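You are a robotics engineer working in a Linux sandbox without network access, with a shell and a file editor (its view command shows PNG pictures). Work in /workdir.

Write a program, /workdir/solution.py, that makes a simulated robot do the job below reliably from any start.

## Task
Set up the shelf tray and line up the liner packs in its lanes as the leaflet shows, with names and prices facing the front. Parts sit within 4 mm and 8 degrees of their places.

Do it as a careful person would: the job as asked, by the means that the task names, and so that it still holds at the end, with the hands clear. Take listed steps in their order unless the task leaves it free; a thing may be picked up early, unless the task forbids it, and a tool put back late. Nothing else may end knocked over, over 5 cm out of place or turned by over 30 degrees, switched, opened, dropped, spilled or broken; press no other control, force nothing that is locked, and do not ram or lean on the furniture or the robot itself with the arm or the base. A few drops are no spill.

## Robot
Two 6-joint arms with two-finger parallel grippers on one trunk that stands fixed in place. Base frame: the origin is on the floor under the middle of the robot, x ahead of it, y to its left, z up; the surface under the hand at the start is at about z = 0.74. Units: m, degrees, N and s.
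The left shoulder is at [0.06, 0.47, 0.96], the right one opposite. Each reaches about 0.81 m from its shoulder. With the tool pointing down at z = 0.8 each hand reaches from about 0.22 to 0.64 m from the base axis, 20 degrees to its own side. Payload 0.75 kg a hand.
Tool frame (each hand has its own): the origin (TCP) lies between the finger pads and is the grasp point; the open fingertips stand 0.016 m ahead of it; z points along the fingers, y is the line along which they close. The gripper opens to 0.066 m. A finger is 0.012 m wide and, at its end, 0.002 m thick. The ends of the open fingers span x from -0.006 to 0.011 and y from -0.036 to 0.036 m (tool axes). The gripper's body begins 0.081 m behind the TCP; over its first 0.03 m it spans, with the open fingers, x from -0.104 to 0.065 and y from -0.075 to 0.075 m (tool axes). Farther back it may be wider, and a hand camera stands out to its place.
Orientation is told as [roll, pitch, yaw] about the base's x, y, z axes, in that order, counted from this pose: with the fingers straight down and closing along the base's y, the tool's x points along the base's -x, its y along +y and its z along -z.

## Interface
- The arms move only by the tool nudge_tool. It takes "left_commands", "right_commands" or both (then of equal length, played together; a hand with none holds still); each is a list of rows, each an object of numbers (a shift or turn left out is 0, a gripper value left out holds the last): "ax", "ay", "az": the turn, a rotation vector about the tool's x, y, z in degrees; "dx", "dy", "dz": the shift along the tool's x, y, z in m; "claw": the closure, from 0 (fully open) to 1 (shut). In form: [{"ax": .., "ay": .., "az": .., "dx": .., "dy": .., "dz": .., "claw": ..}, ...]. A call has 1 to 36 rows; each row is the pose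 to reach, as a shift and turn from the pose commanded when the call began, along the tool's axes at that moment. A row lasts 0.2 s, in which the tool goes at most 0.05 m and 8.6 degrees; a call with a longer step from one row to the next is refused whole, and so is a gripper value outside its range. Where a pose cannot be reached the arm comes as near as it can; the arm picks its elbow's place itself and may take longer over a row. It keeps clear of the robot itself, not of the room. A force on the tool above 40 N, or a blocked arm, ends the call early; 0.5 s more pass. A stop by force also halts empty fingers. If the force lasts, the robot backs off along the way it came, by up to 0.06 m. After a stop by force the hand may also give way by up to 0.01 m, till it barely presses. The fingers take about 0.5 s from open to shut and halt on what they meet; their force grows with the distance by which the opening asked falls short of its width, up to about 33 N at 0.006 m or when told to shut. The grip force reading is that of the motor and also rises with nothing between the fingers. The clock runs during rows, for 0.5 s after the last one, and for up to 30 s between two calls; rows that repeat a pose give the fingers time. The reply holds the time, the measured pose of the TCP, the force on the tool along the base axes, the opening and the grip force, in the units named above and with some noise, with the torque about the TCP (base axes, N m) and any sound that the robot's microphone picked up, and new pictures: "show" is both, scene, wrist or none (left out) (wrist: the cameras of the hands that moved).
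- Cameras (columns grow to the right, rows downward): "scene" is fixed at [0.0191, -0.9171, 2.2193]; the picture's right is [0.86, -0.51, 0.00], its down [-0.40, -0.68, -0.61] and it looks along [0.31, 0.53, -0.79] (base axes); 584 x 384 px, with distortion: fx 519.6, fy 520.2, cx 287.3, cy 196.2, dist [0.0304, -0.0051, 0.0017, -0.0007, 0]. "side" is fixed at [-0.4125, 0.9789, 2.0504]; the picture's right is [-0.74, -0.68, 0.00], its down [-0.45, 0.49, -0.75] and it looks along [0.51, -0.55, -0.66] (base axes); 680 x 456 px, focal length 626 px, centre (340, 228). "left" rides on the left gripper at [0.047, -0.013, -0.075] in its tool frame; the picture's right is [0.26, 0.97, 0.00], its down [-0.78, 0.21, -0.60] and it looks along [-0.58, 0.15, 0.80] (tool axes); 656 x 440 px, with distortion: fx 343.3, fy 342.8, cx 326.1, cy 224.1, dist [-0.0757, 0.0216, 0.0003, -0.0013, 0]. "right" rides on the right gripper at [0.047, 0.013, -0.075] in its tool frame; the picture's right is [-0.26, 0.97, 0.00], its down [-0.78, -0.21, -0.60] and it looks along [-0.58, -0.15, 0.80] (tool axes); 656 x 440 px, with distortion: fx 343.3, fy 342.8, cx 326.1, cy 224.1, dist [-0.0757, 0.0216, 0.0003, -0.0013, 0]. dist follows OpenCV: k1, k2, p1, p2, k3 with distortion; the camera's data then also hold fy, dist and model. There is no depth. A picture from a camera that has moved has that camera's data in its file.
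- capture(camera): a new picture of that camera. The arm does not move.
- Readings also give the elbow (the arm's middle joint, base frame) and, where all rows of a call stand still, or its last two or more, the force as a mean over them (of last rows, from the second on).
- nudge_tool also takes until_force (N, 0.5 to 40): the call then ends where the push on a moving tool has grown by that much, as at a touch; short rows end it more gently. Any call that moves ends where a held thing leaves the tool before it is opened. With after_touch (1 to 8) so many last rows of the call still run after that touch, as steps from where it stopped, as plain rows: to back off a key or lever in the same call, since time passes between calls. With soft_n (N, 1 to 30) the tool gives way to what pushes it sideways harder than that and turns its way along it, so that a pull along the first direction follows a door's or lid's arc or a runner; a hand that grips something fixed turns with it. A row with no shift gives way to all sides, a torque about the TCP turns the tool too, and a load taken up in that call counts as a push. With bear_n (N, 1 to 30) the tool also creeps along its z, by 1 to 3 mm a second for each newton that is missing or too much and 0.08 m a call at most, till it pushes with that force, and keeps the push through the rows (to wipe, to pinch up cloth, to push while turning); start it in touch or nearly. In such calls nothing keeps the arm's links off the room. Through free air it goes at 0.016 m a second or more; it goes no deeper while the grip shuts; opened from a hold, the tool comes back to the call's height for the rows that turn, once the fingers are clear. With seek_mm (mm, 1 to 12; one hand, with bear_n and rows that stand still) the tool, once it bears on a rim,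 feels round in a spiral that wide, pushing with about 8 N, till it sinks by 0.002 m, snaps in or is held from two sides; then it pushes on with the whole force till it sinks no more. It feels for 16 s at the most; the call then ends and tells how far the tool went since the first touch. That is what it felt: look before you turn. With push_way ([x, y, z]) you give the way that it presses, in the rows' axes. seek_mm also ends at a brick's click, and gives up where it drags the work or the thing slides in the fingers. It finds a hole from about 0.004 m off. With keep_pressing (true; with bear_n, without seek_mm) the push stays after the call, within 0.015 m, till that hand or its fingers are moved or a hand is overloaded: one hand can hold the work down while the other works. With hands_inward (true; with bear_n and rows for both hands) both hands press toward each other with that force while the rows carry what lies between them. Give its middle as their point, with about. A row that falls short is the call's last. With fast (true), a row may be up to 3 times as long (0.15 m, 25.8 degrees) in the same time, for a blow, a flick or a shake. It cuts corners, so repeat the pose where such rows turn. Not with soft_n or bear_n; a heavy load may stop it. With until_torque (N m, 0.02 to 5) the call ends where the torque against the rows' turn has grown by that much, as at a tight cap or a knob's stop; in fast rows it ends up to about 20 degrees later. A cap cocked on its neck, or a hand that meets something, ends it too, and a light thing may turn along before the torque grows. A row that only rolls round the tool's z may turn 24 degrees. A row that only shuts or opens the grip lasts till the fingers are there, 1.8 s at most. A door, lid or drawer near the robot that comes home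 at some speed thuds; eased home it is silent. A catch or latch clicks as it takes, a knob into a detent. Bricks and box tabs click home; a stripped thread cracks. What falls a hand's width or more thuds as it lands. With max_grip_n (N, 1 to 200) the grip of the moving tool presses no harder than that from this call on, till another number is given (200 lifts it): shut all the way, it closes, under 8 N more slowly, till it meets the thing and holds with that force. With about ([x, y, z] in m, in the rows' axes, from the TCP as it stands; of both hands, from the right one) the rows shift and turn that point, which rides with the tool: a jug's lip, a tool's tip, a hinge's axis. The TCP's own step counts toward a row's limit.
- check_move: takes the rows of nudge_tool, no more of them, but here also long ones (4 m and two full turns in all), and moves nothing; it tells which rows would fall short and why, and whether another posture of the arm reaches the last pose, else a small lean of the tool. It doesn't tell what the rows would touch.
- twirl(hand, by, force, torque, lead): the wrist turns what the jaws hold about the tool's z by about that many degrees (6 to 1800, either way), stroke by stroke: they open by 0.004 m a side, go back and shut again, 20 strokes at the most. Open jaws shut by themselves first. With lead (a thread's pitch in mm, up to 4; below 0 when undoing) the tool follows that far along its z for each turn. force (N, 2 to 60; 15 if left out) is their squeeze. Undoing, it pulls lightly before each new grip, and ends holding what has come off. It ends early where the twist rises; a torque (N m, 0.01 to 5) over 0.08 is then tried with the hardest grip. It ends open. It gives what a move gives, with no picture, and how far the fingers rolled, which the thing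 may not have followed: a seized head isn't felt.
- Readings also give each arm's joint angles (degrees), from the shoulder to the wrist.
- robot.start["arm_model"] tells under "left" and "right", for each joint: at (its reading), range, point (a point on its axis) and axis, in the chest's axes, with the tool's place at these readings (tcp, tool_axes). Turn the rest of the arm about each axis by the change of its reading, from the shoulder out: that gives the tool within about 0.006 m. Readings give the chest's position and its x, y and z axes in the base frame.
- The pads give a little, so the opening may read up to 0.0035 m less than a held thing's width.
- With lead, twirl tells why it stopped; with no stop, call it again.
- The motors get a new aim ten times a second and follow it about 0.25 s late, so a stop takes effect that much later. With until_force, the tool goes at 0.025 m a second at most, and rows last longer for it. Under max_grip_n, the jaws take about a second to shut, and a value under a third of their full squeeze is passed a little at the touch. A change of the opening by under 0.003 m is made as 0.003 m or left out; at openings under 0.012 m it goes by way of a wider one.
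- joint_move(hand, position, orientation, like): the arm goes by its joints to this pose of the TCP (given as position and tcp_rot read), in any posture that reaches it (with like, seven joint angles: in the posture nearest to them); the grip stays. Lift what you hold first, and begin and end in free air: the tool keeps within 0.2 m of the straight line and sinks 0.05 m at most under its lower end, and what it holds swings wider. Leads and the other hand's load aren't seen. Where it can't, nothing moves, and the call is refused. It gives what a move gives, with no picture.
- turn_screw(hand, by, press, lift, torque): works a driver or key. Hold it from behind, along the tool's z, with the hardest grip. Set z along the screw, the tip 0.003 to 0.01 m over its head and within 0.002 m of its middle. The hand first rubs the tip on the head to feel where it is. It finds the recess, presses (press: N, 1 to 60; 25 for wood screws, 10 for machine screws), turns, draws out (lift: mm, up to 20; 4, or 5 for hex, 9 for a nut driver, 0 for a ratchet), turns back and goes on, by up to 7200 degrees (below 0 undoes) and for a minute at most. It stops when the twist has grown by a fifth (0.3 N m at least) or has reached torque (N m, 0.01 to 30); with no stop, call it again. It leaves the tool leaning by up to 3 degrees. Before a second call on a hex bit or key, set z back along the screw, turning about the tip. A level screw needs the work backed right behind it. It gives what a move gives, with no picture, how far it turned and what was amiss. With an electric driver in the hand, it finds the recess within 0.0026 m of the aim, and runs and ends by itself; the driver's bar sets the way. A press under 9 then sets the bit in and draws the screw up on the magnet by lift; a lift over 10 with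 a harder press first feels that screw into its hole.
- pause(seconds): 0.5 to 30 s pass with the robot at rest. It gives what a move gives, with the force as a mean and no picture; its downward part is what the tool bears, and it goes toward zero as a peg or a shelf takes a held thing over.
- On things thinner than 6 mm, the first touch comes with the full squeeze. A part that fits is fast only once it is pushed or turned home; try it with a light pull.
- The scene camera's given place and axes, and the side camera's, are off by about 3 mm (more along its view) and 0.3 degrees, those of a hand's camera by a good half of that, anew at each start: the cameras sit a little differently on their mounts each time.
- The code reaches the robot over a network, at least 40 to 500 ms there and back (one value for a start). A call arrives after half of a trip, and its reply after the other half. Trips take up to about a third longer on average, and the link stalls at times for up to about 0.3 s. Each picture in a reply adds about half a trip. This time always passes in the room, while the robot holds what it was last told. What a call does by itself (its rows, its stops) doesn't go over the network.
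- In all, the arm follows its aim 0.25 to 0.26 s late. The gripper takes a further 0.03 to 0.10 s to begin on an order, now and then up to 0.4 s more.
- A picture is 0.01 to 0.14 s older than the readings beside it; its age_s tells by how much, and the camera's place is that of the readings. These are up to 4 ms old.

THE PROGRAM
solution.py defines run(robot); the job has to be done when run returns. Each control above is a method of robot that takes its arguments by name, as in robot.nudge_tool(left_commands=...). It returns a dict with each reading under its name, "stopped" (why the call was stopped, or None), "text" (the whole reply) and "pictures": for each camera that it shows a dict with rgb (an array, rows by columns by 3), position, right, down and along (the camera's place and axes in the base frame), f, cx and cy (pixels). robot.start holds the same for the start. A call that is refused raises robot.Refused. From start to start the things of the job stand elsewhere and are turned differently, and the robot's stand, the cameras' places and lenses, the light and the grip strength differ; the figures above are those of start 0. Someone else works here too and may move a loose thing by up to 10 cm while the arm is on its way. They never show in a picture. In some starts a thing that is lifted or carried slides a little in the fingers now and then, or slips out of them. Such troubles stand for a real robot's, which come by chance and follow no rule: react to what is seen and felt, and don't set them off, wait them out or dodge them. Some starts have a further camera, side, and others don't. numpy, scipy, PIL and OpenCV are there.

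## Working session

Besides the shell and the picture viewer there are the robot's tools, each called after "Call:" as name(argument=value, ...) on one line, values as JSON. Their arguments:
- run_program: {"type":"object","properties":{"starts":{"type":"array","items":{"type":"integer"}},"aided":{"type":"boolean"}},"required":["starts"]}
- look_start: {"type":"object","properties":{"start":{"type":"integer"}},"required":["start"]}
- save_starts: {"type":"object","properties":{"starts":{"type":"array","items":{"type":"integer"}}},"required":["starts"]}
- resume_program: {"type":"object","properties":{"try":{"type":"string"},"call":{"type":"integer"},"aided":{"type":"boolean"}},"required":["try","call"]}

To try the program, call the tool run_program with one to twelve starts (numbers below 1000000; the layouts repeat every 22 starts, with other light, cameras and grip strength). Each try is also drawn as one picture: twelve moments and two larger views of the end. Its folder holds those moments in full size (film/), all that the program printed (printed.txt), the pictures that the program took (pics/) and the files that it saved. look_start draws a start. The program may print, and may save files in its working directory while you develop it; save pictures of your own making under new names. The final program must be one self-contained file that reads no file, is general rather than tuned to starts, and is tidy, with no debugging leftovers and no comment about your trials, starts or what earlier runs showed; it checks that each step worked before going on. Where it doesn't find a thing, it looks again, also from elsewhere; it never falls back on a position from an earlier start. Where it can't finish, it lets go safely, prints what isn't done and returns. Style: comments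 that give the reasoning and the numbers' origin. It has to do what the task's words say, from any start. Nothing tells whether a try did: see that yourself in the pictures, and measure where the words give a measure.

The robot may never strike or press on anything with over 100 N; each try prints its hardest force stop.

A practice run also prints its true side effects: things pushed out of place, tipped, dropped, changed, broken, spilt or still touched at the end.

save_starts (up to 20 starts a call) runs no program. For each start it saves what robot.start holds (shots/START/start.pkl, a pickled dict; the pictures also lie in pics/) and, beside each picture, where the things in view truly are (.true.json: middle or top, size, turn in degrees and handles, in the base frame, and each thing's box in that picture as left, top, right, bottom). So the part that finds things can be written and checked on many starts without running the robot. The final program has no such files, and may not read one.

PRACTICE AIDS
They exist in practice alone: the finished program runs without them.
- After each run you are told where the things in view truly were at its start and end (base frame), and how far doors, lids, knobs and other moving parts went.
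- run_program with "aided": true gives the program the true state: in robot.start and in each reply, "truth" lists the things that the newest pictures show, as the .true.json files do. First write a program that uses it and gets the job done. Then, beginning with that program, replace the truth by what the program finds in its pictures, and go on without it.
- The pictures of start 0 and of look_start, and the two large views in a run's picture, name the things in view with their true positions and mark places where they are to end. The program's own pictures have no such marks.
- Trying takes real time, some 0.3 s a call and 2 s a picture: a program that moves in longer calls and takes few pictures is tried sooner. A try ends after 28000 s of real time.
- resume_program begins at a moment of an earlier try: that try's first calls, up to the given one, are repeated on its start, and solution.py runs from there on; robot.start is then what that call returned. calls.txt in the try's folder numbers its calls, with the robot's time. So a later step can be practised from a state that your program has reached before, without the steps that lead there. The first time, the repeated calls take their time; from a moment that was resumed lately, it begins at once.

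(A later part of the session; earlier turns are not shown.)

```bash
cd /workdir && cat src/d_fit.py src/e_find.py
```

```text
# ---------------------------------------------------------------- fitting shapes to pictures

def camera_pose(picture):
    axes = np.array([picture["right"], picture["down"], picture["along"]], float).T
    return pose(Rotation.from_matrix(axes).as_matrix(), picture["position"])


class View:
    """A picture with its lens and the frame of its camera."""

    def __init__(self, picture, frame=None):
        self.frame = frame or Frame(camera_pose(picture))
        self.f = np.array([picture["f"], picture.get("fy", picture["f"])], float)
        self.centre = np.array([picture["cx"], picture["cy"]], float)
        self.dist = np.array(picture.get("dist", np.zeros(5)), float)
        self.rgb = cv2.GaussianBlur(np.asarray(picture["rgb"], np.float32), (0, 0), 0.7)
        self.free = np.ones(self.rgb.shape[:2], bool)

    def eye(self):
        return self.frame.world()[:3, 3]

    def pixels(self, local):
        depth = np.maximum(local[..., 2], 1e-3)
        x, y = local[..., 0] / depth, local[..., 1] / depth
        k1, k2, p1, p2, k3 = self.dist
        r2 = np.minimum(x * x + y * y, 2)       # the lens polynomial only holds inside the picture
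        radial = 1 + r2 * (k1 + r2 * (k2 + r2 * k3))
        u = x * radial + 2 * p1 * x * y + p2 * (r2 + 2 * x * x)
        v = y * radial + 2 * p2 * x * y + p1 * (r2 + 2 * y * y)
        return np.stack([u, v], -1) * self.f + self.centre

    def project(self, points):
        return self.pixels(apply(inv(self.frame.world()), points))

    def rays(self, uv):
        K = np.array([[self.f[0], 0, self.centre[0]], [0, self.f[1], self.centre[1]], [0, 0, 1]])
        xy = cv2.undistortPoints(np.asarray(uv, float).reshape(-1, 1, 2), K, self.dist).reshape(-1, 2)
        return np.c_[xy, np.ones(len(xy))] @ self.frame.world()[:3, :3].T

    def shows(self, uv, margin=3):
        h, w = self.free.shape
        u, v = uv[..., 0], uv[..., 1]
        inside = (u > margin) & (u < w - 1 - margin) & (v > margin) & (v < h - 1 - margin)
        return inside & self.free[np.clip(v, 0, h - 1).astype(int), np.clip(u, 0, w - 1).astype(int)]

    def sees(self, points, things):
        """Which of the points are in the picture and not behind one of the things."""
        return self.shows(self.project(points)) & (cast(things, self.eye(), points - self.eye())[0] > 0.99)

    def colours(self, things, pitch):
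        """The colour that the things give to every pitch-th pixel, or -1."""
        h, w = self.free.shape
        grid = np.stack(np.meshgrid(np.arange(pitch // 2, w, pitch), np.arange(pitch // 2, h, pitch)), -1)
        return cast(things, self.eye(), self.rays(grid))[1].reshape(grid.shape[:2])

    def hide(self, things, margin=6):
        """Leaves the pixels of these things out of all measurements."""
        hit = (self.colours(things, 4) >= 0).astype(np.uint8)
        hit = cv2.resize(hit, self.free.shape[::-1], interpolation=cv2.INTER_NEAREST)
        self.free &= cv2.dilate(hit, np.ones((2 * margin + 1,) * 2)) == 0


def sample(image, uv):
    uv = uv.astype(np.float32)
    return cv2.remap(image, uv[..., 0], uv[..., 1], cv2.INTER_LINEAR, borderMode=cv2.BORDER_REPLICATE)


def evolve(score, first, later, rounds):
    """A random search for the best of six standard normal numbers; score(candidates, round) rates many at once."""
    random = np.random.default_rng(0)
    candidates = random.normal(size=(first, 6))
    candidates[0] = 0
    for k in range(rounds):
        best = candidates[np.argsort(0.5 * (candidates ** 2).sum(1) - score(candidates, k))[:30]]
        # New candidates lie round the best ones, scattered as these differ among themselves.
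        a, b, c = (best[random.integers(n, size=later)] for n in (15, 30, 30))
        candidates = np.r_[best, a + 0.5 * (b - c) + random.normal(size=a.shape) * 0.1 * 0.78 ** k]
    return best[0]


class Outline:
    """Points on the visible outlines of some things, with the change of colour expected across them."""

    def __init__(self, view, things, scene):
        self.view, self.things = view, things
        found = [self.silhouette(i) for i in range(len(things))]
        self.thing, self.local, along, outward, own = (np.concatenate(column) for column in zip(*found))
        if not len(own):
            return
        points = self.points()
        uv = view.project(points)
        tangent = view.project(points + 1e-4 * along) - uv
        normal = unit(tangent[:, ::-1] * (1, -1) + 1e-12)
        normal *= np.sign(((view.project(points + 1e-4 * outward) - uv) * normal).sum(1))[:, None]
        depth = apply(inv(view.frame.world()), points)[:, 2]
        # One ray just inside the outline tells that it is visible, two outside what lies behind it.
        rays = view.rays(np.concatenate([uv + k * normal for k in (-0.3, 1.0, 2.5)]))
        distance, colour = (a.reshape(3, -1) for a in cast(scene, view.eye(), rays))
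        keep = ((colour[0] == own) & (np.abs(distance[0] - depth) < 0.01 + 0.03 * depth) & (colour[1] >= 0)
                & (colour[1] == colour[2]) & (distance[1] > depth - 0.006) & CONTRAST[own, colour[1]].any(1))
        self.thing, self.local, self.normal = self.thing[keep], self.local[keep], normal[keep]
        self.contrast = CONTRAST[own, colour[1]][keep]

    def silhouette(self, i, spacing=4):
        shape, T = self.things[i].shape, self.things[i].world()
        to_camera = inv(self.view.frame.world()) @ T
        sight = inv(to_camera)[:3, 3] - shape.a
        edges = np.nonzero(((sight * shape.n1).sum(1) > 0) != ((sight * shape.n2).sum(1) > 0))[0]
        run = shape.b - shape.a
        counts = (np.linalg.norm(run[edges], axis=1) / (0.7 * MM)).astype(int) + 1
        e, n = np.repeat(edges, counts), np.repeat(counts, counts)
        along = (np.arange(len(e)) - np.repeat(np.cumsum(counts) - counts, counts) + 0.5) / n
        local = shape.a[e] + along[:, None] * run[e]
        seen = apply(to_camera, local)
        uv = self.view.pixels(seen)
        length = np.linalg.norm(self.view.pixels(apply(to_camera, local + run[e] / n[:, None])) - uv, axis=1)
        length = np.minimum(length, spacing) * (self.view.shows(uv) & (seen[:, 2] > 0.02))
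        pick = np.nonzero(np.diff(np.cumsum(length) // spacing, prepend=0))[0]
        e = e[pick]
        return (np.full(len(e), i), local[pick], unit(run[e]) @ T[:3, :3].T,
                (shape.n1[e] + shape.n2[e]) @ T[:3, :3].T, shape.colour[shape.solid[e]])

    def points(self):
        T = np.array([thing.world() for thing in self.things])[self.thing]
        return np.einsum("nij,nj->ni", T[:, :3, :3], self.local) + T[:, :3, 3]

    def linearise(self, frame):
        """The points' pixels, and their change (n, 2, 6) with a small step of a frame."""
        points, T = self.points(), frame.world()
        uv = self.view.project(points)
        by_shift = np.stack([(self.view.project(points + 1e-6 * e) - uv) / 1e-6 for e in np.eye(3)], -1)
        by_turn = np.cross((points - T[:3, 3])[:, None], by_shift)
        sign = -1 if self.view.frame.within(frame) and not self.things[0].within(frame) else 1
        return uv, sign * np.concatenate([by_shift @ T[:3, :3], by_turn @ T[:3, :3]], -1)

    def measure(self, reach):
        """Finds the edge that goes with each point, up to reach pixels off, and how clear it is (0 to 1)."""
        uv = self.view.project(self.points())
        offsets = np.arange(-reach - 1, reach + 1.01, 0.5)
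        line = uv[:, None] + offsets[:, None] * self.normal[:, None]
        rgb, way = sample(self.view.rgb, line), unit(self.contrast)[:, None]
        # The ratio of colours picks the edge in any light; their difference places it without bias.
        ratio = (np.log((rgb[:, 4:] + 10) / (rgb[:, :-4] + 10)) * way).sum(2) * self.view.shows(line[:, 2:-2], 1)
        slope = ((rgb[:, 4:] - rgb[:, :-4]) / (rgb[:, -1:] + 10) * way).sum(2)
        offsets, rows = offsets[2:-2], np.arange(len(uv))
        j = (ratio * np.exp(-0.5 * (offsets / reach) ** 2)).argmax(1)
        for _ in range(2):
            j = np.clip(j, 1, len(offsets) - 2)
            j = j - 1 + np.argmax([slope[rows, j + k] for k in (-1, 0, 1)], 0)
        peak = (j > 0) & (j < len(offsets) - 1)
        j = np.clip(j, 1, len(offsets) - 2)
        a, b, c = (slope[rows, j + k] for k in (-1, 0, 1))
        offset = offsets[j] + 0.5 * np.clip(0.5 * (a - c) / np.minimum(a - 2 * b + c, -1e-8), -1, 1)
        self.edge = uv + offset[:, None] * self.normal
        strength = ratio[rows, j] / np.linalg.norm(self.contrast, axis=1)
        self.clarity = np.clip(4 * strength, 0, 1) * peak * (ratio[rows, j] > 0.05)

    def misfit(self):
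        return ((self.view.project(self.points()) - self.edge) * self.normal).sum(1)


class Fit:
    """Moves a frame, within its prior covariance, so that the things' outlines lie on the picture's edges.

    The frame is that of the things or of the camera. It is put back unless the fit is good: share is the part
    of the outline that lies on an edge, count the number of such points.
    """

    def __init__(self, view, things, scene, frame, prior, least=0.6):
        self.view, self.frame, self.start = view, frame, frame.T
        self.root, self.covariance = np.linalg.cholesky(prior), prior
        self.share = self.count = 0
        slack = 1.75 if COLOUR_NAMES.index("black") in things[0].shape.colour else 1     # glossy black edges wander
        for reach in (None, 5, 3.5, 2.5, 2):
            if reach in (None, 5, 2.5):
                self.outline = Outline(view, things, scene)
            if len(self.outline.thing) < 12:
                break
            self.refine(reach * slack) if reach else self.search()
        else:
            on_edge = (np.abs(self.outline.misfit()) < 1.2 * slack) & (self.outline.clarity > 0.3)
            self.share, self.count = on_edge.mean(), on_edge.sum()
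        self.moved = difference(self.start, frame.T)
        self.good = self.share >= least and self.count >= 20
        if not self.good:
            frame.T = self.start

    def search(self):
        """Scores random poses from the whole prior, on ever sharper pictures."""
        uv, J = self.outline.linearise(self.frame)
        k = np.unique(np.linspace(0, len(uv) - 1, 250).astype(int))
        uv, J, contrast, normal = uv[k], J[k] @ self.root, self.outline.contrast[k], self.outline.normal[k]
        way = contrast / (contrast ** 2).sum(1)[:, None]
        weights = np.c_[way * normal[:, :1], way * normal[:, 1:]].astype(np.float32)
        scatter = np.sqrt(6 * np.mean(J ** 2))
        logs, (h, w) = np.log(self.view.rgb + 10), self.view.free.shape

        def score(candidates, k):
            blur = max(min(scatter / 4, 6) * 0.78 ** k, 1.3)
            image = cv2.GaussianBlur(logs, (0, 0), blur)
            gradient = np.dstack([cv2.Sobel(image, -1, 1, 0), cv2.Sobel(image, -1, 0, 1)]) * self.view.free[..., None]
            gradient[[0, -1]] = gradient[:, [0, -1]] = 0
            u = np.clip(uv[:, 0] + candidates @ J[:, 0].T + 0.5, 0, w - 1).astype(int)
            v = np.clip(uv[:, 1] + candidates @ J[:, 1].T + 0.5, 0, h - 1).astype(int)
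            # Sobel's gain is 8; a blurred edge of the expected contrast has the slope 0.4 / blur.
            match = np.einsum("pnc,nc->pn", gradient[v, u], weights) * (blur / 3.2)
            return np.clip(match, -0.15, 0.6).sum(1)

        if scatter > 1.5:
            self.frame.T = self.start @ step(self.root @ evolve(score, 3000 if scatter > 10 else 800, 600, 8))

    def refine(self, reach):
        outline = self.outline
        outline.measure(reach)
        for _ in range(4):
            uv, J = outline.linearise(self.frame)
            J, r = np.einsum("ni,nik->nk", outline.normal, J) @ self.root, ((uv - outline.edge) * outline.normal).sum(1)
            # Neighbouring points err alike, so each counts as if it were half the reach off.
            w = outline.clarity / (1 + (r / (0.3 * reach)) ** 2) ** 2 / (0.5 * reach) ** 2
            left = np.linalg.inv(np.eye(6) + J.T @ (J * w[:, None]))
            slope = np.linalg.solve(self.root, difference(self.start, self.frame.T)) + J.T @ (w * r)
            self.frame.T = self.frame.T @ step(-self.root @ left @ slope)
        self.covariance = self.root @ left @ self.root.T


def fit_print(view, pack, scene, prior, least_seen=0.6):
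    """Moves a pack so that the print on its top matches the picture. Returns the correlation, or 0 if poor."""
    root, start, others = np.linalg.cholesky(prior), pack.world(), [t for t in scene if t is not pack]
    to_camera = inv(view.frame.world()) @ start
    pixels_per_mm = view.f[0] * MM / np.linalg.norm(apply(to_camera, pack.height * Z))

    def matcher(blur, pitch, at, channel, waves_only=False):
        points, rgb = (a.reshape(-1, 3) for a in pack_print(pack.kind, blur, pitch))
        seen = view.sees(apply(start @ step(root @ at), points), others)
        if seen.mean() < least_seen and not waves_only:
            return None
        points, expected = points[seen], channel(rgb[seen])
        image = channel(cv2.GaussianBlur(view.rgb, (0, 0), 0.8 * blur * pixels_per_mm))
        # Light falls unevenly on the dome: plain slopes are taken out of both picture and print.
        across = points[:, 1:2] == np.unique(points[:, 1]) if waves_only else np.c_[np.ones(len(points)), points[:, 1]]
        slopes = np.linalg.qr(np.c_[across, points[:, 0]])[0]
        expected = unit(expected - slopes @ (slopes.T @ expected))

        def compare(candidates):
            x = candidates @ root.T
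            moved = points @ Rotation.from_rotvec(x[:, 3:]).as_matrix().transpose(0, 2, 1) + x[:, None, :3]
            values = sample(image, view.pixels(apply(to_camera, moved))).astype(float)
            return unit(values - values @ slopes @ slopes.T + 1e-9), expected
        return compare

    # Hue tells the print from other edges; green, which is sharper, then places it.
    by_hue = matcher(2.0, 3.0, np.zeros(6), lambda rgb: tint(pack.kind, rgb))
    if not by_hue:
        return 0
    found = evolve(lambda candidates, _: 200 * np.dot(*by_hue(candidates)), 800, 200, 8)
    by_green = matcher(1.2, 1.5, found, lambda rgb: rgb[..., 1])
    if not by_green:
        return 0

    def residuals(candidates):
        values, expected = by_green(candidates)
        return np.c_[30 * (values - expected * (values @ expected)[:, None]), 0.25 * candidates]

    def slopes(z):
        return (residuals(z + 0.03 * np.eye(6)) - residuals(z - 0.03 * np.eye(6))).T / 0.06

    # The loss discounts highlights on the film.
    found = least_squares(lambda z: residuals(z[None])[0], found, slopes, loss="soft_l1", f_scale=0.3, max_nfev=15).x
    # A straight coloured edge can match the stripes of the print, but not what varies along them.
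    by_waves = matcher(1.2, 1.5, found, lambda rgb: tint(pack.kind, rgb), waves_only=True)
    hue, green, waves = (np.dot(*compare(found[None]))[0] for compare in (by_hue, by_green, by_waves))
    match = (hue + green) / 2
    if match < 0.62 or waves < 0.35:
        return 0
    pack.put(start @ step(root @ found), pack.parent)
    return match


# ---------------------------------------------------------------- finding things without a guess

def ground(centre, half, pitch, z):
    """A level grid of points; columns run along x and rows along y."""
    x, y = np.meshgrid(*(c + np.arange(-h, h, pitch) for c, h in zip(centre, half)))
    return np.dstack([x, y, np.full(x.shape, z)])


def sweep(image, template, grid, yaws, least):
    """Places in a picture from above where a template matches, best first: (correlation, pose on the mat)."""
    size, found = int(np.hypot(*image.shape)), []
    grain = np.random.default_rng(0).normal(0, 0.25 * template.std(), (size, size))    # faint patterns mustn't match
    for yaw in yaws:
        M = cv2.getRotationMatrix2D((image.shape[1] / 2, image.shape[0] / 2), float(yaw), 1)
        M[:, 2] += (size - np.array(image.shape[::-1])) / 2
        turned = cv2.warpAffine(image, M, (size, size), borderValue=float(np.median(image))) + grain
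        match = cv2.matchTemplate(turned.astype(np.float32), template.astype(np.float32), cv2.TM_CCOEFF_NORMED)
        for v, u in zip(*np.nonzero((match > least) & (match == cv2.dilate(match, np.ones((9, 9)))))):
            column, row = cv2.invertAffineTransform(M) @ np.r_[(u, v) + (np.array(template.shape[::-1]) - 1) / 2, 1]
            x, y, _ = grid[0, 0] + column * (grid[0, 1] - grid[0, 0]) + row * (grid[1, 0] - grid[0, 0])
            found.append((match[v, u], flat(x, y, MAT_TOP, yaw)))
    return sorted(found, key=lambda f: -f[0])


def find_tray(view, tray, scene):
    """Looks for the empty tray and moves it there. It faces the robot, so 30 degrees either way will do."""
    pitch = 4 * MM
    model = ground((0, 0), (0.162, 0.118), pitch / 2, 0)
    colour = tray.shape.cast(5 * Z, model.reshape(-1, 3) - 5 * Z)[1].reshape(model.shape[:2])
    template = LOG_COLOURS[np.where(colour < 0, COLOUR_NAMES.index("mat"), colour), 2]
    template = cv2.resize(cv2.GaussianBlur(template, (0, 0), 1.5), None, fx=0.5, fy=0.5, interpolation=cv2.INTER_AREA)
    grid = ground((0.55, 0), (0.4, 0.6), pitch, MAT_TOP + FLOOR * MM)
    image = np.log(sample(view.rgb[..., 2], view.project(grid)) + 10)
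    for _, tray.T in sweep(image, template, grid, range(-30, 31, 3), 0.45)[:12]:
        if Fit(view, [tray], scene, tray, spread((6, 6, 0.1), (0.01, 0.01, 2))).good:
            return True
    return False


ON_MAT = spread((3, 3, 0.3), (0.1, 0.1, 4))


def find_packs(view, scene):
    """Packs whose top is seen steeply enough that it can't be taken for the front, which has the same print."""
    z = MAT_TOP + 60 * MM
    radius = min(view.eye()[2] - z, 0.25)
    grid = ground(view.eye(), (radius + 0.04,) * 2, 1.5 * MM, z)
    uv, candidates, packs = view.project(grid), [], []
    for kind in PRINTS:
        image = tint(kind, sample(view.rgb, uv)) * view.shows(uv)
        template = tint(kind, pack_print(kind, 1.3, 1.5)[1])
        for match, T in sweep(image, template, grid, np.arange(0, 360, 7.5), 0.6)[:30]:
            candidates.append((match, Part(kind, T @ shift(y=1 * MM))))     # the print's middle is 1 mm ahead
    for _, pack in sorted(candidates, key=lambda c: -c[0]):
        top = apply(pack.T, box((-20, 0, 20), (-15, 0, 15), (60,)))
        known = np.mean(cast(packs, view.eye(), top - view.eye())[1] >= 0) > 0.6
        rosy = np.median(tint("rose pack", sample(view.rgb, view.project(top)[None]))) > 0.3
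        if (not known and rosy == (pack.kind == "rose pack") and np.linalg.norm((pack.T[:3, 3] - view.eye())[:2]) < radius
                and fit_print(view, pack, scene, ON_MAT, least_seen=0.9)):
            packs.append(pack)
    return packs


def shows_price(view, ticket):
    """Whether a ticket's -y face is in view and has a price on it: dark between blank margins of the right hue."""
    T = ticket.world()
    price, margins = (sample(view.rgb, view.project(apply(T, box(x, (-1.5,), range(14, 21))))[None]).mean((0, 1))
                      for x in (range(-10, 11), (-23, -22, -21, 21, 22, 23)))
    return (unit(apply(inv(T), view.eye()))[1] < -0.15 and price[1] < 0.75 * margins[1]
            and (tint("rose pack", margins) > 0.3) == (ticket.kind == "rose ticket"))


def likeness(view, scene):
    """For each colour of the plates, a picture that is high where pixels differ from the mat in that direction."""
    logs = np.log(view.rgb + 10)
    on_mat = view.colours(scene, 8) == COLOUR_NAMES.index("mat")
    red, green, blue = np.moveaxis(logs - np.median(logs[4::8, 4::8][on_mat | (on_mat.sum() < 20)], 0), 2, 0)
    coloured = 1.5 * np.maximum(np.hypot(red - green, blue - green) - 0.12, 0)
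    # Wood is yellower than the mat by 0.3 and redder by 0.2, which mustn't count.
    return {"teal": np.maximum(green - red, 0), "yellow": np.maximum(green - blue, 0.3),
            "rose": np.maximum(red - green, 0.2), "black": np.maximum(-green - coloured, 0), "plain": green - coloured}


def face_is(view, plate, like):
    """Whether a plate's face has its colour all over. Seen edge on, a black one mirrors the mat and doesn't pass."""
    uv = view.project(apply(plate.world(), box(np.linspace(-0.45, 0.45, 10) * plate.length / MM, (0,),
                                               np.array([0.5, 0.7, 0.9]) * plate.height / MM)))
    return np.mean((sample(like, uv[None])[0] > 0.35) | ~view.shows(uv)) > 0.8


def find_plates(view, scene, kinds):
    """Upright plates and tickets: a thin strip of ground above which all is in their colour, from foot to top."""
    plates, images = [], likeness(view, scene)
    grid = ground(view.eye(), (0.36, 0.36), 2 * MM, MAT_TOP)
    for kind in sorted(kinds, key=lambda kind: KINDS[kind][3] in ("black", "plain")):       # hues are surer than greys
        length, _, height, colour = KINDS[kind]
        image = cv2.dilate(images[colour].astype(np.float32), np.ones((3, 3)))
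        heights = (height,) if colour == "plain" else (12, 0.7 * height, height)
        pixels = [view.project(grid + z * MM * Z) for z in heights]
        seen = np.all([view.shows(uv) for uv in pixels], 0)
        foot = np.min([sample(image, uv) for uv in pixels], 0)
        strips = cv2.morphologyEx(foot, cv2.MORPH_TOPHAT, np.ones((11, 11))) * seen
        for level in (0.45, 0.3, 0.15):
            count, pieces = cv2.connectedComponents((strips > level).astype(np.uint8))
            for k in np.nonzero(np.bincount(pieces.ravel(), minlength=count)[1:] > 0.4 * length)[0] + 1:
                plate = fit_strip(view, kind, grid[pieces == k][:, :2], scene + plates)
                if plate and (shows_price(view, plate) if kind.endswith("ticket") else face_is(view, plate, images[colour])):
                    plates.append(plate)
    return plates


def fit_strip(view, kind, points, scene):
    """The plate that stands on a strip of ground, if its outline is there in the picture. Its -y faces the camera."""
    length = KINDS[kind][0]
    along = np.linalg.eigh(np.cov(points.T))[1][:, 1]
    offsets = (points - points.mean(0)) @ np.array([along, along[::-1] * (-1, 1)]).T
    seen, width = np.ptp(offsets, axis=0) / MM
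    middle = points.mean(0) + along * (offsets[:, 0].min() + offsets[:, 0].max()) / 2
    along *= np.sign(along[::-1] * (-1, 1) @ (middle - view.eye()[:2]))
    plate = Part(kind, flat(*middle, MAT_TOP, np.arctan2(*along[::-1]) / DEG))
    known = scene[:1] + [thing for thing in scene if isinstance(thing, Part)]       # the tray comes first
    if not (0.65 * length < seen < length + 25 and width < 22) or clearance([plate], known) < 2 * MM:
        return None
    prior = spread((3 + abs(length - seen) / 2, 2 + width / 4, 0.2), (1, 0.1, 400 / seen))
    fit = Fit(view, [plate], scene + [plate], plate, prior, least=0.75)
    return plate if fit.good and fit.covariance[0, 0] < (2 * MM) ** 2 and clearance([plate], known) > 2 * MM else None
```

```bash
cd /workdir && cat src/f_arm.py; cat runs/016_start0/printed.txt | tail -120 | cut -c1-220
```

```text
# ---------------------------------------------------------------- the arms

# The arms' build, as in robot.start["arm_model"]. Joint angles (degrees) are counted alike for both arms.
SHOULDER = np.array([0.06, 0.47, 0.96])
UPPER, FORE, HAND, BEND = 0.30594, 0.3, 0.1997, 11.31
FLANGE = np.array([[0.0, 0, 1], [0, 1, 0], [-1, 0, 0]])
# Inside the joints' ranges. An elbow straighter than 39 degrees turns the joints' friction into a force reading
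# near the 40 N stop, and a wrist straighter than 18 is close to its singular pose.
LOW = np.array([-120, -70, 39, -110, 18, -165])
HIGH = np.array([120, 66, 140, 110, 118, 165])
# Spread of what the readings don't know: joint zeros (degrees), the shoulder's place (m) and lean (degrees),
# sag of joints 2 to 5 (degrees per N m), lengths of upper arm and forearm, and the fingers' place (m).
UNKNOWN = np.r_[[2.5] * 6, [7 * MM] * 3, [0.3] * 2, [0.3] * 4, [1.5 * MM] * 5]


class Stuck(Exception):
    """A step that can't be done."""


def chain(side, q, stretch=(0, 0)):
    """The poses of upper arm, forearm and tool; the links run along their x."""
    upper = pose(turn(Z, q[0]) @ turn(Y, q[1] + BEND - 90), SHOULDER * (1, side, 1))
    fore = upper @ pose(turn(Y, q[2] - BEND), (UPPER + stretch[0]) * X)
    wrist = pose(turn(X, q[3]) @ turn(Y, q[4]) @ turn(X, q[5]) @ FLANGE, (FORE + stretch[1]) * X)
    return upper, fore, fore @ wrist @ shift(z=HAND)


def solve(side, T):
    """Joint angles for one tool pose or an array of them; out of reach, the elbow comes out straight."""
    x, y, z = (T[..., :3, k] for k in range(3))
    w = T[..., :3, 3] - HAND * z - SHOULDER * (1, side, 1)
    swing, d = np.arctan2(w[..., 1], w[..., 0]), np.linalg.norm(w, axis=-1)
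    bend = np.arccos(np.clip((d * d - UPPER ** 2 - FORE ** 2) / (2 * UPPER * FORE), -1, 1))
    lean = np.arccos(w[..., 2] / d) - np.arctan2(FORE * np.sin(bend), UPPER + FORE * np.cos(bend))
    ahead = np.stack([np.sin(lean + bend) * np.cos(swing), np.sin(lean + bend) * np.sin(swing), np.cos(lean + bend)], -1)
    across = np.stack([-np.sin(swing), np.cos(swing), 0 * swing], -1)
    q = [swing, lean - BEND * DEG, bend + BEND * DEG,
         np.arctan2((across * z).sum(-1), (np.cross(across, ahead) * z).sum(-1)),
         np.arccos(np.clip((ahead * z).sum(-1), -1, 1)), np.arctan2((ahead * y).sum(-1), -(ahead * x).sum(-1))]
    return np.stack(q, -1) / DEG


def levers(side, q):
    """How far out the elbow, the wrist and the tool's direction bear on joints 2 to 5 under gravity."""
    upper, fore, tool = chain(side, q)
    axes = np.array([upper[:3, 1], upper[:3, 1], fore[:3, 0], fore[:3, :3] @ turn(X, q[3])[:, 1]])
    return axes @ np.cross(Z, [UPPER * upper[:3, 0], FORE * fore[:3, 0], tool[:3, 2]]).T


def true_pose(side, q, errors):
    zero, place, lean, sag, stretch, tip = np.split(errors, [6, 9, 11, 15, 17])
    # Torque (N m) from about 1 kg each of upper arm, forearm and hand.
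    torque = (levers(side, q) * [(24, 14, 0.8), (0, 14, 0.8), (0, 0, 0.8), (0, 0, 0.8)]).sum(1)
    shoulder = shift(*SHOULDER * (1, side, 1))
    stand = shoulder @ pose(turn(np.r_[lean, 0], 1), place) @ inv(shoulder)
    return stand @ chain(side, q + zero + np.r_[0, sag * torque, 0], stretch)[2] @ shift(*tip)


def play(side, q):
    """Where each joint comes to rest from its command: the middle, and how far it trails that either way.

    Gravity sets the middle and friction the trail, which grows with the shoulder's load (fitted to slow sweeps).
    """
    arms = levers(side, q)
    load = arms[0] @ (1, 0.75, 0.07) - 0.4
    return (np.array([0, 1.33 + 3.2 * load, 0.45, 0.5 * arms[2, 2], -0.08 + 0.6 * arms[3, 2], 0]),
            np.array([0.16, 1.15 + 1.9 * load, 0.43, 0.17, 0.28, 0.18]))


class Arm:
    """An arm that is steered by where its tool truly is."""

    def __init__(self, robot, name):
        self.robot, self.name, self.side = robot, name, 1 if name == "left" else -1
        self.errors, self.doubt = np.zeros(len(UNKNOWN)), np.diag(UNKNOWN ** 2)
        self.tool, self.mount = Frame(np.eye(4)), camera_mount(self.side)
        self.bias = np.zeros((2, 6))        # what play() misses of the middle and of the trail
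        self.drag = np.zeros(6)             # how far a load holds the joints back
        self.other, self.held, self.claw, self.stop = None, None, 0.0, None
        self.read(robot.start)
        self.command, self.command_known = self.q, False
        self.lens = self.view(robot.start["pictures"][name])
        self.given_mount = inv(chain(self.side, self.q)[2]) @ camera_pose(robot.start["pictures"][name])

    def read(self, reply):
        for arm in filter(None, (self, self.other)):
            R = Rotation.from_euler("xyz", reply[arm.name + "_tcp_rot"], degrees=True).as_matrix() @ DOWN
            arm.gap = reply[arm.name + "_finger_gap"]
            arm.read_pose(pose(R, reply[arm.name + "_position"]))

    def read_pose(self, T):
        self.q = solve(self.side, T)
        self.tool.T = self.pose_at(self.q)

    def pose_at(self, q):
        return true_pose(self.side, q, self.errors)

    def joints(self, T):
        """The joint readings at which the tool truly has this pose."""
        wanted = solve(self.side, T)
        q = wanted - self.errors[:6]
        for _ in range(3):
            q = q + (wanted - solve(self.side, self.pose_at(q)) + 180) % 360 - 180
        return q

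    def strain(self, T):
        """A cost for each of an array of tool poses: low with room to spare, infinite beyond the limits."""
        q = solve(self.side, shift(*-self.errors[6:9]) @ T) - self.errors[:6]
        room = np.minimum(q - LOW, HIGH - q)
        wrist = T[..., :3, 3] - HAND * T[..., :3, 2]
        cost = (np.maximum(1 - room / (10, 6, 14, 20, 15, 25), 0) ** 2).sum(-1)
        return np.where((room.min(-1) > 0) & (np.hypot(wrist[..., 0], wrist[..., 1]) > 0.22), cost, np.inf)

    def hand(self, T=None, gap=None):
        """The hand as things, now or at another pose: both fingertips, both knuckles, the body."""
        tool, gap = Frame(self.tool.T if T is None else T), self.gap if gap is None else gap
        fingers = [Frame(shift(y=s * gap / 2), tool, FINGERS[s][k]) for k in (0, 1) for s in (-1, 1)]
        return fingers + [Frame(np.eye(4), tool, BODY)]

    def limbs(self, q=None):
        """The whole arm as things, with what it holds."""
        q = self.q if q is None else q
        T = self.pose_at(q)
        things = self.hand(T) + [Frame(link, None, LINK) for link in chain(self.side, q)[:2]]
        return things + ([Frame(T @ self.held.T, None, self.held.shape)] if self.held else [])

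    # ------------------------------------------------------------ seeing

    def picture(self):
        picture = self.robot.capture(camera=self.name)["pictures"][self.name]
        self.read_pose(camera_pose(picture) @ inv(self.given_mount))
        return picture

    def view(self, picture=None):
        view = View(picture or self.picture(), Frame(self.mount, Frame(self.tool.T)))
        view.hide(self.hand()[:4])
        return view

    def fit_mount(self, pictures):
        """Finds the camera's place on the hand from the open fingers, which stay sharp in the pictures' mean."""
        mean = dict(pictures[0], rgb=np.mean([p["rgb"] for p in pictures], 0))
        view, hand = View(mean, Frame(camera_mount(self.side))), self.hand(np.eye(4), OPEN)
        view.hide([Frame(finger.T, None, Shape([(finger.shape.corners[:8], "robot")])) for finger in hand[2:4]])
        backdrop = Frame(np.eye(4), None, Shape([(box((-3e3, 3e3), (-3e3, 3e3), (500, 510)), "mat")], 9.0))
        good = Fit(view, hand[:2], hand[:2] + [backdrop], view.frame, spread(1.4, 0.12), least=0.5).good
        self.mount = view.frame.T
        return good

    def learn(self, picture, q, tray, scene):
        """Improves the estimate of the arm's errors from a picture of the tray (a Kalman filter's step)."""
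        self.tool.T = T = self.pose_at(q)
        view = self.view(picture)
        G = np.array([difference(T, true_pose(self.side, q, self.errors + 1e-3 * e)) / (1e-3 * e.sum())
                      for e in np.diag(UNKNOWN)]).T
        prior = G @ self.doubt @ G.T + spread(0.2, 0.04)
        fit = Fit(view, [tray], scene, view.frame.parent, prior, least=0.7)
        good = fit.good and fit.count > 120
        if good:
            gain = self.doubt @ G.T @ np.linalg.inv(prior)
            change = gain @ fit.moved
            self.errors = self.errors + change
            # A twentieth of the change stays in doubt, as the step is only linear.
            self.doubt = self.doubt - gain @ (prior - fit.covariance) @ gain.T + np.diag((change / 20) ** 2)
        self.tool.T = self.pose_at(self.q)
        return good

    # ------------------------------------------------------------ moving

    def jump(self, q):
        """Moves by joint_move, after which the commanded pose is known exactly. For free air only."""
        T = chain(self.side, q)[2]
        angles = Rotation.from_matrix(T[:3, :3] @ DOWN).as_euler("xyz", degrees=True)
        like = np.insert(q * (-self.side, 1, 1, -self.side, 1, -self.side), 2, 0)
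        reply = self.robot.joint_move(hand=self.name, position=T[:3, 3].tolist(), orientation=angles.tolist(),
                                      like=like.tolist())
        self.read(reply)
        self.command, self.command_known = (self.q, False) if reply["stopped"] else (q, True)

    def send(self, commands, **options):
        """Plays joint commands as rows of nudge_tool. Returns whether all of them ran."""
        rows, at = [], self.command
        for command in commands:
            x = difference(chain(self.side, at)[2], chain(self.side, command)[2])
            n = int(max(np.linalg.norm(x[:3]) / 0.04, np.linalg.norm(x[3:]) / (7.5 * DEG))) + 1     # a row's limits
            rows += list(np.linspace(at, command, n + 1)[1:])
            at = command
        for first in range(0, len(rows), 36):
            start, part = chain(self.side, self.command)[2], rows[first:first + 36]
            steps = [difference(start, chain(self.side, q)[2]) / (1, 1, 1, DEG, DEG, DEG) for q in part]
            plain = [dict(zip(("dx", "dy", "dz", "ax", "ay", "az"), x.tolist()), claw=self.claw) for x in steps]
            reply = self.robot.nudge_tool(**{self.name + "_commands": plain}, **options)
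            self.read(reply)
            self.command, self.stop = part[-1], reply["stopped"]
            if self.stop:       # the next rows count from where the tool has come to rest
                self.command, self.command_known = self.q, False
                return False
        return True

    def follow(self, path, learn=True):
        """Leads the joints through these readings, each commanded beyond its aim by the play of its direction."""
        moves = np.abs(path - self.q).max(0) > (0.05, 0.08, 0.1, 0.15, 0.15, 0.15)      # else not worth a move
        q, commands = self.q, []
        for aim in np.where(moves, path, self.q):
            way = np.sign(aim - q)
            middle, trail = play(self.side, aim)
            middle = middle + self.drag + self.bias[0]
            lag = middle - way * (trail + self.bias[1])
            commands += [aim - lag] if commands else [q - lag, aim - lag]       # takes up the play before moving
            q = aim
        # The last row puts each command in the middle of its play, where the joint neither creeps nor is jogged.
        if not self.send(commands + commands[-1:] * 2 + [q - middle]):
            return False
        if learn:       # slowly, since most of a single miss is chance
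            self.bias += 0.07 * np.clip(self.q - q, -0.4, 0.4) * [np.abs(way), -way]
        return True

    def line(self, T, pace=15 * MM, learn=True):
        """Moves the tool straight to a pose, by pace a row."""
        start, x = self.tool.T, difference(self.tool.T, T)
        n = int(max(np.linalg.norm(x[:3]) / pace, np.linalg.norm(x[3:]) / (5 * DEG))) + 1
        path = np.array([self.joints(start @ step(x * (k + 1) / n)) for k in range(n)])
        if (np.minimum(path - LOW, HIGH - path) < np.minimum(np.minimum(self.q - LOW, HIGH - self.q) - 1, -4)).any():
            raise Stuck(f"the {self.name} arm doesn't reach")
        return self.follow(path, learn)

    def miss(self, T, points):
        """How far points that ride with the tool (tool axes) are from where they would be with the tool at T."""
        return apply(self.tool.T, points) - apply(T, points)

    def settle(self, T, points, within, pace=15 * MM):
        """Moves to a pose in free air and corrects until the points are within that distance, seen from above."""
        for _ in range(5):
            self.line(T, pace)
            miss = self.miss(T, points)
            if self.stop or (np.linalg.norm(miss[:, :2], axis=1).max() < within and np.abs(miss[:, 2]).max() < 2 * within):
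                break
        return not self.stop and np.linalg.norm(miss, axis=1).max() < 4 * within

    def grips(self, part):
        """Whether the opening fits the part: a 3 mm plate reads 1.9 mm, and empty fingers 0."""
        return max(part.thickness - 8 * MM, 0.8 * MM) < self.gap < part.thickness + 8 * MM

    def open(self, gap):
        self.claw = float(np.clip(1 - gap / OPEN, 0, 1))
        self.send([self.command] * 2)

    def shut(self, force):
        self.claw = 1.0
        self.send([self.command] * 4, max_grip_n=force)
[355]       line l z 76 miss [0.1 0.5 0.2] [ 0.1 -0.1 -0.1] F [-1.1, 1.0, -1.7]
[356]       line l z 57 miss [-0.5 -1.   2.6] [-0.2 -0.  -0.1] F [-3.0, 1.5, 0.8]
[358]       line l z 75 miss [1.2 0.2 1.2] [ 0.  -0.2  0.2] F [9.3, -6.1, -0.2]
[359]       line l z 146 miss [ 0.3 -0.   1.5] [ 0.1 -0.2 -0.1] F [9.0, -5.1, 1.5]
[361]     fit tray ok 0.98 n=49 moved [-0.4  1.1  0.   0.  -0.   0. ] sd [0.2 0.2 0.4 0.1 0.1 0.1]
[361]    measure l True plain pack[525,100,754,-91]  true-est [ 9.5 -5.7  0.6] yaw -91.0 tilt 0
[361] pick L plain pack[525,100,754,-91] tip [ 0.  0. 49.] tilt 24 lean -0 cam 0.4
[364]    measure l True plain pack[526,100,754,-92]  true-est [ 9.4 -5.5  0.8] yaw -91.0 tilt 0
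[367]       line l z 83 miss [-0.7  0.6 -1. ] [0.1 0.2 0.3] F [-13.4, 8.5, -3.2]
[368]       line l z 55 miss [-0.1  0.5  0.4] [0.2 0.2 0.2] F [-16.3, 9.7, -1.9]
[370]       line l z 76 miss [ 0.3 -0.1 -3. ] [-0.   0.   0.1] F [21.3, -12.8, -1.3]
[371]       line l z 140 miss [ 1.  -0.5  1.5] [-0.2 -0.2  0.1] F [14.4, -7.7, 0.6]
[371]   picked True gap 48.6
[372]    measure l True plain pack[528,101,840,-91] held true-est [ 8.3 -6.1 -0.9] yaw -90.0 tilt 1
[372]  put at [97.  44.2  5.5] tip [ 0.1  0.3 49.3] tilt 25 lean -1 cam 0.4
[375]     fit tray ok 0.87 n=198 moved [ 0.2 -1.1 -0.3  0.   0.  -0. ] sd [0.1 0.1 0.3 0.1 0.1 0.1]
[376]    measure l True plain pack[518,100,837,-90] held true-est [ 9.8 -5.3  0.1] yaw -90.0 tilt 1
[377]       line l z 121 miss [ 0.4 -0.5  3.8] [-0.1 -0.3 -0. ] F [-7.3, 5.3, -1.8]
[378]       line l z 72 miss [-2.   2.  -5.6] [0.6 0.5 0.1] F [-12.7, 8.2, -5.3]
[379]    measure l True plain pack[513,99,764,-90] held true-est [12.4 -4.1  1.7] yaw -90.0 tilt 1
[380]       line l z 74 miss [ 1.5 -0.2 -0.7] [-0.  -0.2  0.3] F [17.1, -10.6, -0.1]
[381]       line l z 74 miss [ 0.  -0.1 -0.5] [-0.  -0.  -0.1] F [-2.3, 1.1, -2.7]
[382]       line l z 55 miss [-0.  -0.9  2.3] [-0.3  0.1  0. ] F [3.6, -2.4, 1.1]
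[384]       line l z 73 miss [ 0.3 -0.5  0.8] [-0.  -0.1 -0. ] F [-1.4, 0.1, -1.2]
[385]       line l z 143 miss [-0.1 -0.2 -0.4] [-0. -0. -0.] F [4.5, -2.9, -0.7]
[387]     fit tray ok 0.71 n=79 moved [-0.1  0.9  0.4  0.   0.  -0. ] sd [0.2 0.3 0.2 0.1 0.1 0.1]
[387]    measure l True plain pack[524,101,754,-92]  true-est [ 8.7 -5.7  0.6] yaw -92.0 tilt 0
[387] pick L plain pack[524,101,754,-92] tip [ 0.  0. 49.] tilt 24 lean -0 cam 0.4
[390]    measure l True plain pack[524,101,754,-92]  true-est [ 8.5 -5.5  0.7] yaw -92.0 tilt 0
[393]       line l z 83 miss [-0.7  0.9 -1.7] [ 0.   0.3 -0. ] F [-13.4, 8.6, -3.2]
[394]       line l z 83 miss [-0.9 -1.1  0.4] [-0.2  0.2 -0.1] F [-8.9, 5.8, -1.1]
[395]       line l z 83 miss [0.4 0.7 0.7] [ 0.   0.1 -0. ] F [5.8, -3.5, -1.1]
[396]       line l z 55 miss [-1.6 -0.1 -1.2] [-0.   0.4  0.1] F [-15.7, 9.8, -2.5]
[397]       line l z 55 miss [-0.1 -0.2  0.1] [-0.1 -0.   0.1] F [4.2, -2.7, -1.7]
[399]       line l z 75 miss [ 0.1 -0.1 -2.9] [-0.  0.  0.] F [9.0, -4.9, -2.5]
[400]       line l z 140 miss [ 0.3 -0.3  1.3] [-0.  -0.2 -0.1] F [17.6, -11.7, 3.2]
[400]   picked True gap 48.6
[401]    measure l True plain pack[527,99,840,-92] held true-est [ 9.7 -4.9 -0.9] yaw -92.0 tilt 0
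[401]  put at [97.  44.2  5.5] tip [-0.7  0.6 49.1] tilt 23 lean -1 cam 0.4
[404]     fit tray ok 0.89 n=204 moved [ 0.2 -0.7 -0.3  0.   0.   0. ] sd [0.1 0.1 0.3 0.1 0.1 0.1]
[405]    measure l True plain pack[518,101,837,-90] held true-est [10.9 -5.1 -0.2] yaw -90.0 tilt 1
[406]       line l z 121 miss [ 0.5 -0.7  0.5] [-0.2 -0.1 -0. ] F [13.2, -8.1, 0.3]
[407]       line l z 72 miss [-0.6  0.7 -1.2] [0.2 0.1 0.1] F [-3.5, 3.1, -2.0]
[408]    measure l True plain pack[515,100,768,-90] held true-est [12.7 -4.6  1.5] yaw -90.0 tilt 3
[409]       line l z 74 miss [-0.1 -0.2 -1.1] [-0.1 -0.1 -0.4] F [3.1, -2.3, -1.5]
[410]       line l z 55 miss [ 0.3 -1.2  1.8] [-0.3  0.   0.1] F [3.0, -2.9, 0.1]
[412]       line l z 72 miss [-0.4 -0.3  1.1] [ 0.1  0.  -0.2] F [-1.5, -0.2, -2.2]
[413]       line l z 143 miss [ 0.  -0.3  0.6] [-0.  -0.1  0.2] F [9.4, -6.4, 0.6]
[415]     fit tray ok 0.70 n=69 moved [-0.   0.7  0.5  0.   0.   0. ] sd [0.2 0.3 0.2 0.1 0.1 0.2]
[415]    measure l True plain pack[525,99,754,-89]  true-est [ 8.1 -5.3  0.5] yaw -89.0 tilt 0
[415] pick L plain pack[525,99,754,-89] tip [ 0.  0. 49.] tilt 24 lean -0 cam 0.4
[418]    measure l True plain pack[525,99,754,-89]  true-est [ 8.3 -5.3  0.5] yaw -89.0 tilt 0
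[421]       line l z 83 miss [-0.6 -0.1 -0.4] [-0.1 -0.1 -0.1] F [-5.0, 3.5, -1.7]
[422]       line l z 55 miss [-1.   0.1  0.6] [-0.1  0.2 -0.1] F [-12.2, 6.8, -3.1]
[423]       line l z 55 miss [-1.2  0.8 -1.3] [ 0.2  0.3 -0.2] F [-13.3, 8.3, -1.9]
[424]       line l z 55 miss [ 0.  -0.1 -0.3] [-0.1  0.1 -0.1] F [13.9, -7.9, -1.2]
[426]       line l z 75 miss [-0.1 -0.2 -1. ] [-0.  0.  0.] F [14.4, -8.3, -1.6]
[427]       line l z 140 miss [ 0.9 -1.  -1.1] [-0.  -0.1  0. ] F [20.3, -12.8, 2.6]
[427]   picked True gap 48.3
[428]    measure l True plain pack[527,97,839,-89] held true-est [ 9.5 -4.7 -0. ] yaw -89.0 tilt 0
[428]  put at [97.  44.2  5.5] tip [-1.1  0.8 49. ] tilt 23 lean -1 cam 0.4
[431]     fit tray ok 0.91 n=211 moved [-0.1 -0.9 -0.3  0.   0.  -0. ] sd [0.1 0.1 0.3 0.1 0.1 0.1]
[432]    measure l True plain pack[518,101,840,-90] held true-est [10.6 -4.7  0.1] yaw -90.0 tilt 1
[433]       line l z 121 miss [-0.5  0.5 -1. ] [ 0.2  0.  -0. ] F [-8.8, 4.2, -3.6]
[434]       line l z 72 miss [ 0.  -0.1 -1.6] [0.1 0.2 0.2] F [6.8, -2.7, -2.1]
[435]    measure l True plain pack[516,99,768,-90] held true-est [12.6 -4.3  1.9] yaw -90.0 tilt 4
[436]       line l z 73 miss [ 0.2 -0.3  0.1] [ 0.1 -0.1 -0. ] F [10.4, -6.6, -0.9]
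[437]       line l z 55 miss [-0.4 -1.1  2.3] [-0.3  0.1  0.1] F [2.5, -2.0, -0.3]
[439]       line l z 72 miss [-0.6 -0.6  0.9] [-0.2  0.  -0.2] F [-2.3, 1.7, -1.7]
[440]       line l z 143 miss [-0.2  0.2  0.5] [ 0.1 -0.  -0. ] F [-5.2, 4.6, -2.7]
[442]     fit tray ok 0.98 n=104 moved [-0.   0.9  0.2 -0.   0.   0.1] sd [0.2 0.1 0.2 0.1 0.1 0.1]
[442]    measure l True plain pack[523,100,754,-90]  true-est [ 8.6 -5.1  0.7] yaw -90.0 tilt 0
[442] pick L plain pack[523,100,754,-90] tip [ 0.  0. 49.] tilt 24 lean -0 cam 0.4
[445]    measure l True plain pack[523,100,754,-90]  true-est [ 8.7 -5.2  0.7] yaw -90.0 tilt 0
[448]       line l z 83 miss [-0.2 -0.6  0.8] [-0.2  0.   0.1] F [7.5, -4.3, -0.7]
[449]       line l z 55 miss [ 0.1 -0.8 -0.3] [-0.   0.2  0.1] F [1.9, -1.8, -2.5]
[451]       line l z 75 miss [ 0.8 -0.1 -0.9] [-0.  -0.2 -0.1] F [0.9, -0.5, -2.0]
[452]       line l z 140 miss [-0.1 -0.7  1. ] [-0.2 -0.1 -0.1] F [-5.2, 2.6, -2.1]
[452]   picked True gap 48.6
[453]    measure l True plain pack[524,99,841,-90] held true-est [10.2 -5.3 -0.1] yaw -91.0 tilt 0
[453]  put at [97.  44.2  5.5] tip [-0.5  0.9 49. ] tilt 23 lean -2 cam 0.4
[456]     fit tray ok 0.88 n=203 moved [ 0.2 -0.7 -0.3  0.   0.  -0. ] sd [0.1 0.1 0.3 0.1 0.1 0.1]
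[457]    measure l True plain pack[518,102,839,-90] held true-est [11.3 -5.8  1. ] yaw -90.0 tilt 2
[458]       line l z 121 miss [ 0.3 -0.2  0.6] [-0.  -0.1 -0.1] F [10.3, -6.7, 0.3]
[459]       line l z 72 miss [ 0.4  0.5 -2.2] [0.2 0.1 0.1] F [11.6, -7.2, -1.4]
[460]    measure l True plain pack[516,98,767,-90] held true-est [14.3 -4.4  3.4] yaw -90.0 tilt 6
[461]       line l z 74 miss [ 0.7 -0.8 -0.3] [-0.  -0.1  0. ] F [4.4, -2.6, -3.3]
[462]       line l z 74 miss [ 1.   0.6 -0.3] [-0.1 -0.   0. ] F [10.5, -6.6, -1.6]
[463]       line l z 74 miss [ 1.3 -0.   0.7] [-0.1 -0.3  0.1] F [2.7, -0.9, -2.1]
[464]       line l z 74 miss [1.3 0.3 0.7] [-0.  -0.3  0.1] F [4.1, -2.8, -1.8]
[465]       line l z 74 miss [-0.5  0.7  0.5] [ 0.1  0.3 -0. ] F [-11.9, 7.8, -2.3]
[466]       line l z 56 miss [-0.5 -1.1  1.6] [-0.4  0.1 -0.1] F [5.3, -3.4, 1.1]
[468]       line l z 72 miss [0.5 0.  1.1] [-0.  -0.2 -0.2] F [8.9, -7.0, -1.0]
[469]       line l z 143 miss [-0.4  0.5 -0. ] [ 0.1 -0.  -0.2] F [1.8, -2.0, -1.4]
[471]     fit tray ok 1.00 n=64 moved [-0.3  0.5  0.3 -0.   0.  -0. ] sd [0.2 0.4 0.3 0.1 0.1 0.2]
[471]    measure l True plain pack[523,101,754,-90]  true-est [ 8.6 -5.7  0.6] yaw -90.0 tilt 0
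[471] pick L plain pack[523,101,754,-90] tip [ 0.  0. 49.] tilt 24 lean -0 cam 0.4
[474]    measure l True plain pack[523,101,754,-90]  true-est [ 8.4 -5.7  0.7] yaw -90.0 tilt 0
[477]       line l z 83 miss [-1.   0.8 -0.8] [ 0.1  0.1 -0.1] F [-14.4, 10.4, -3.8]
[478]       line l z 83 miss [ 0.1 -0.5  0.8] [-0.2 -0.1 -0.1] F [6.7, -4.2, -0.3]
[479]       line l z 55 miss [0.2 0.  0. ] [0.  0.1 0. ] F [-10.0, 6.3, -1.5]
[481]       line l z 75 miss [-0.1 -0.7 -1.5] [-0.1 -0.1 -0.3] F [19.3, -11.6, 0.0]
  !! call 482 stopped: stopped in row 6 (left hand): the held thing left the tool; the commanded pose is now the measured one
[482]       line l z 140 miss [ 0.6  0.1 -5.3] [ 0.1 -0.1 -0.1] F [-6.4, 3.7, -2.5]
[482]   picked False gap 24.7
Traceback (most recent call last):
  File "solution.py", line 1600, in dev_run
    try: main(r)
         ~~~~^^^
  File "solution.py", line 1640, in main
    for place in job.places[4:6]: job.fill(place)
                                  ~~~~~~~~^^^^^^^
  File "solution.py", line 1575, in g
    r=f(self,*a,**k)
  File "solution.py", line 1575, in g
    r=f(self,*a,**k)
  File "solution.py", line 1518, in fill
    raise Stuck(f"the {place.kind} doesn't come to sit in its place")
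<run_path>.Stuck: the plain pack doesn't come to sit in its place
calls 482 time 1241.2 cpu 13
```

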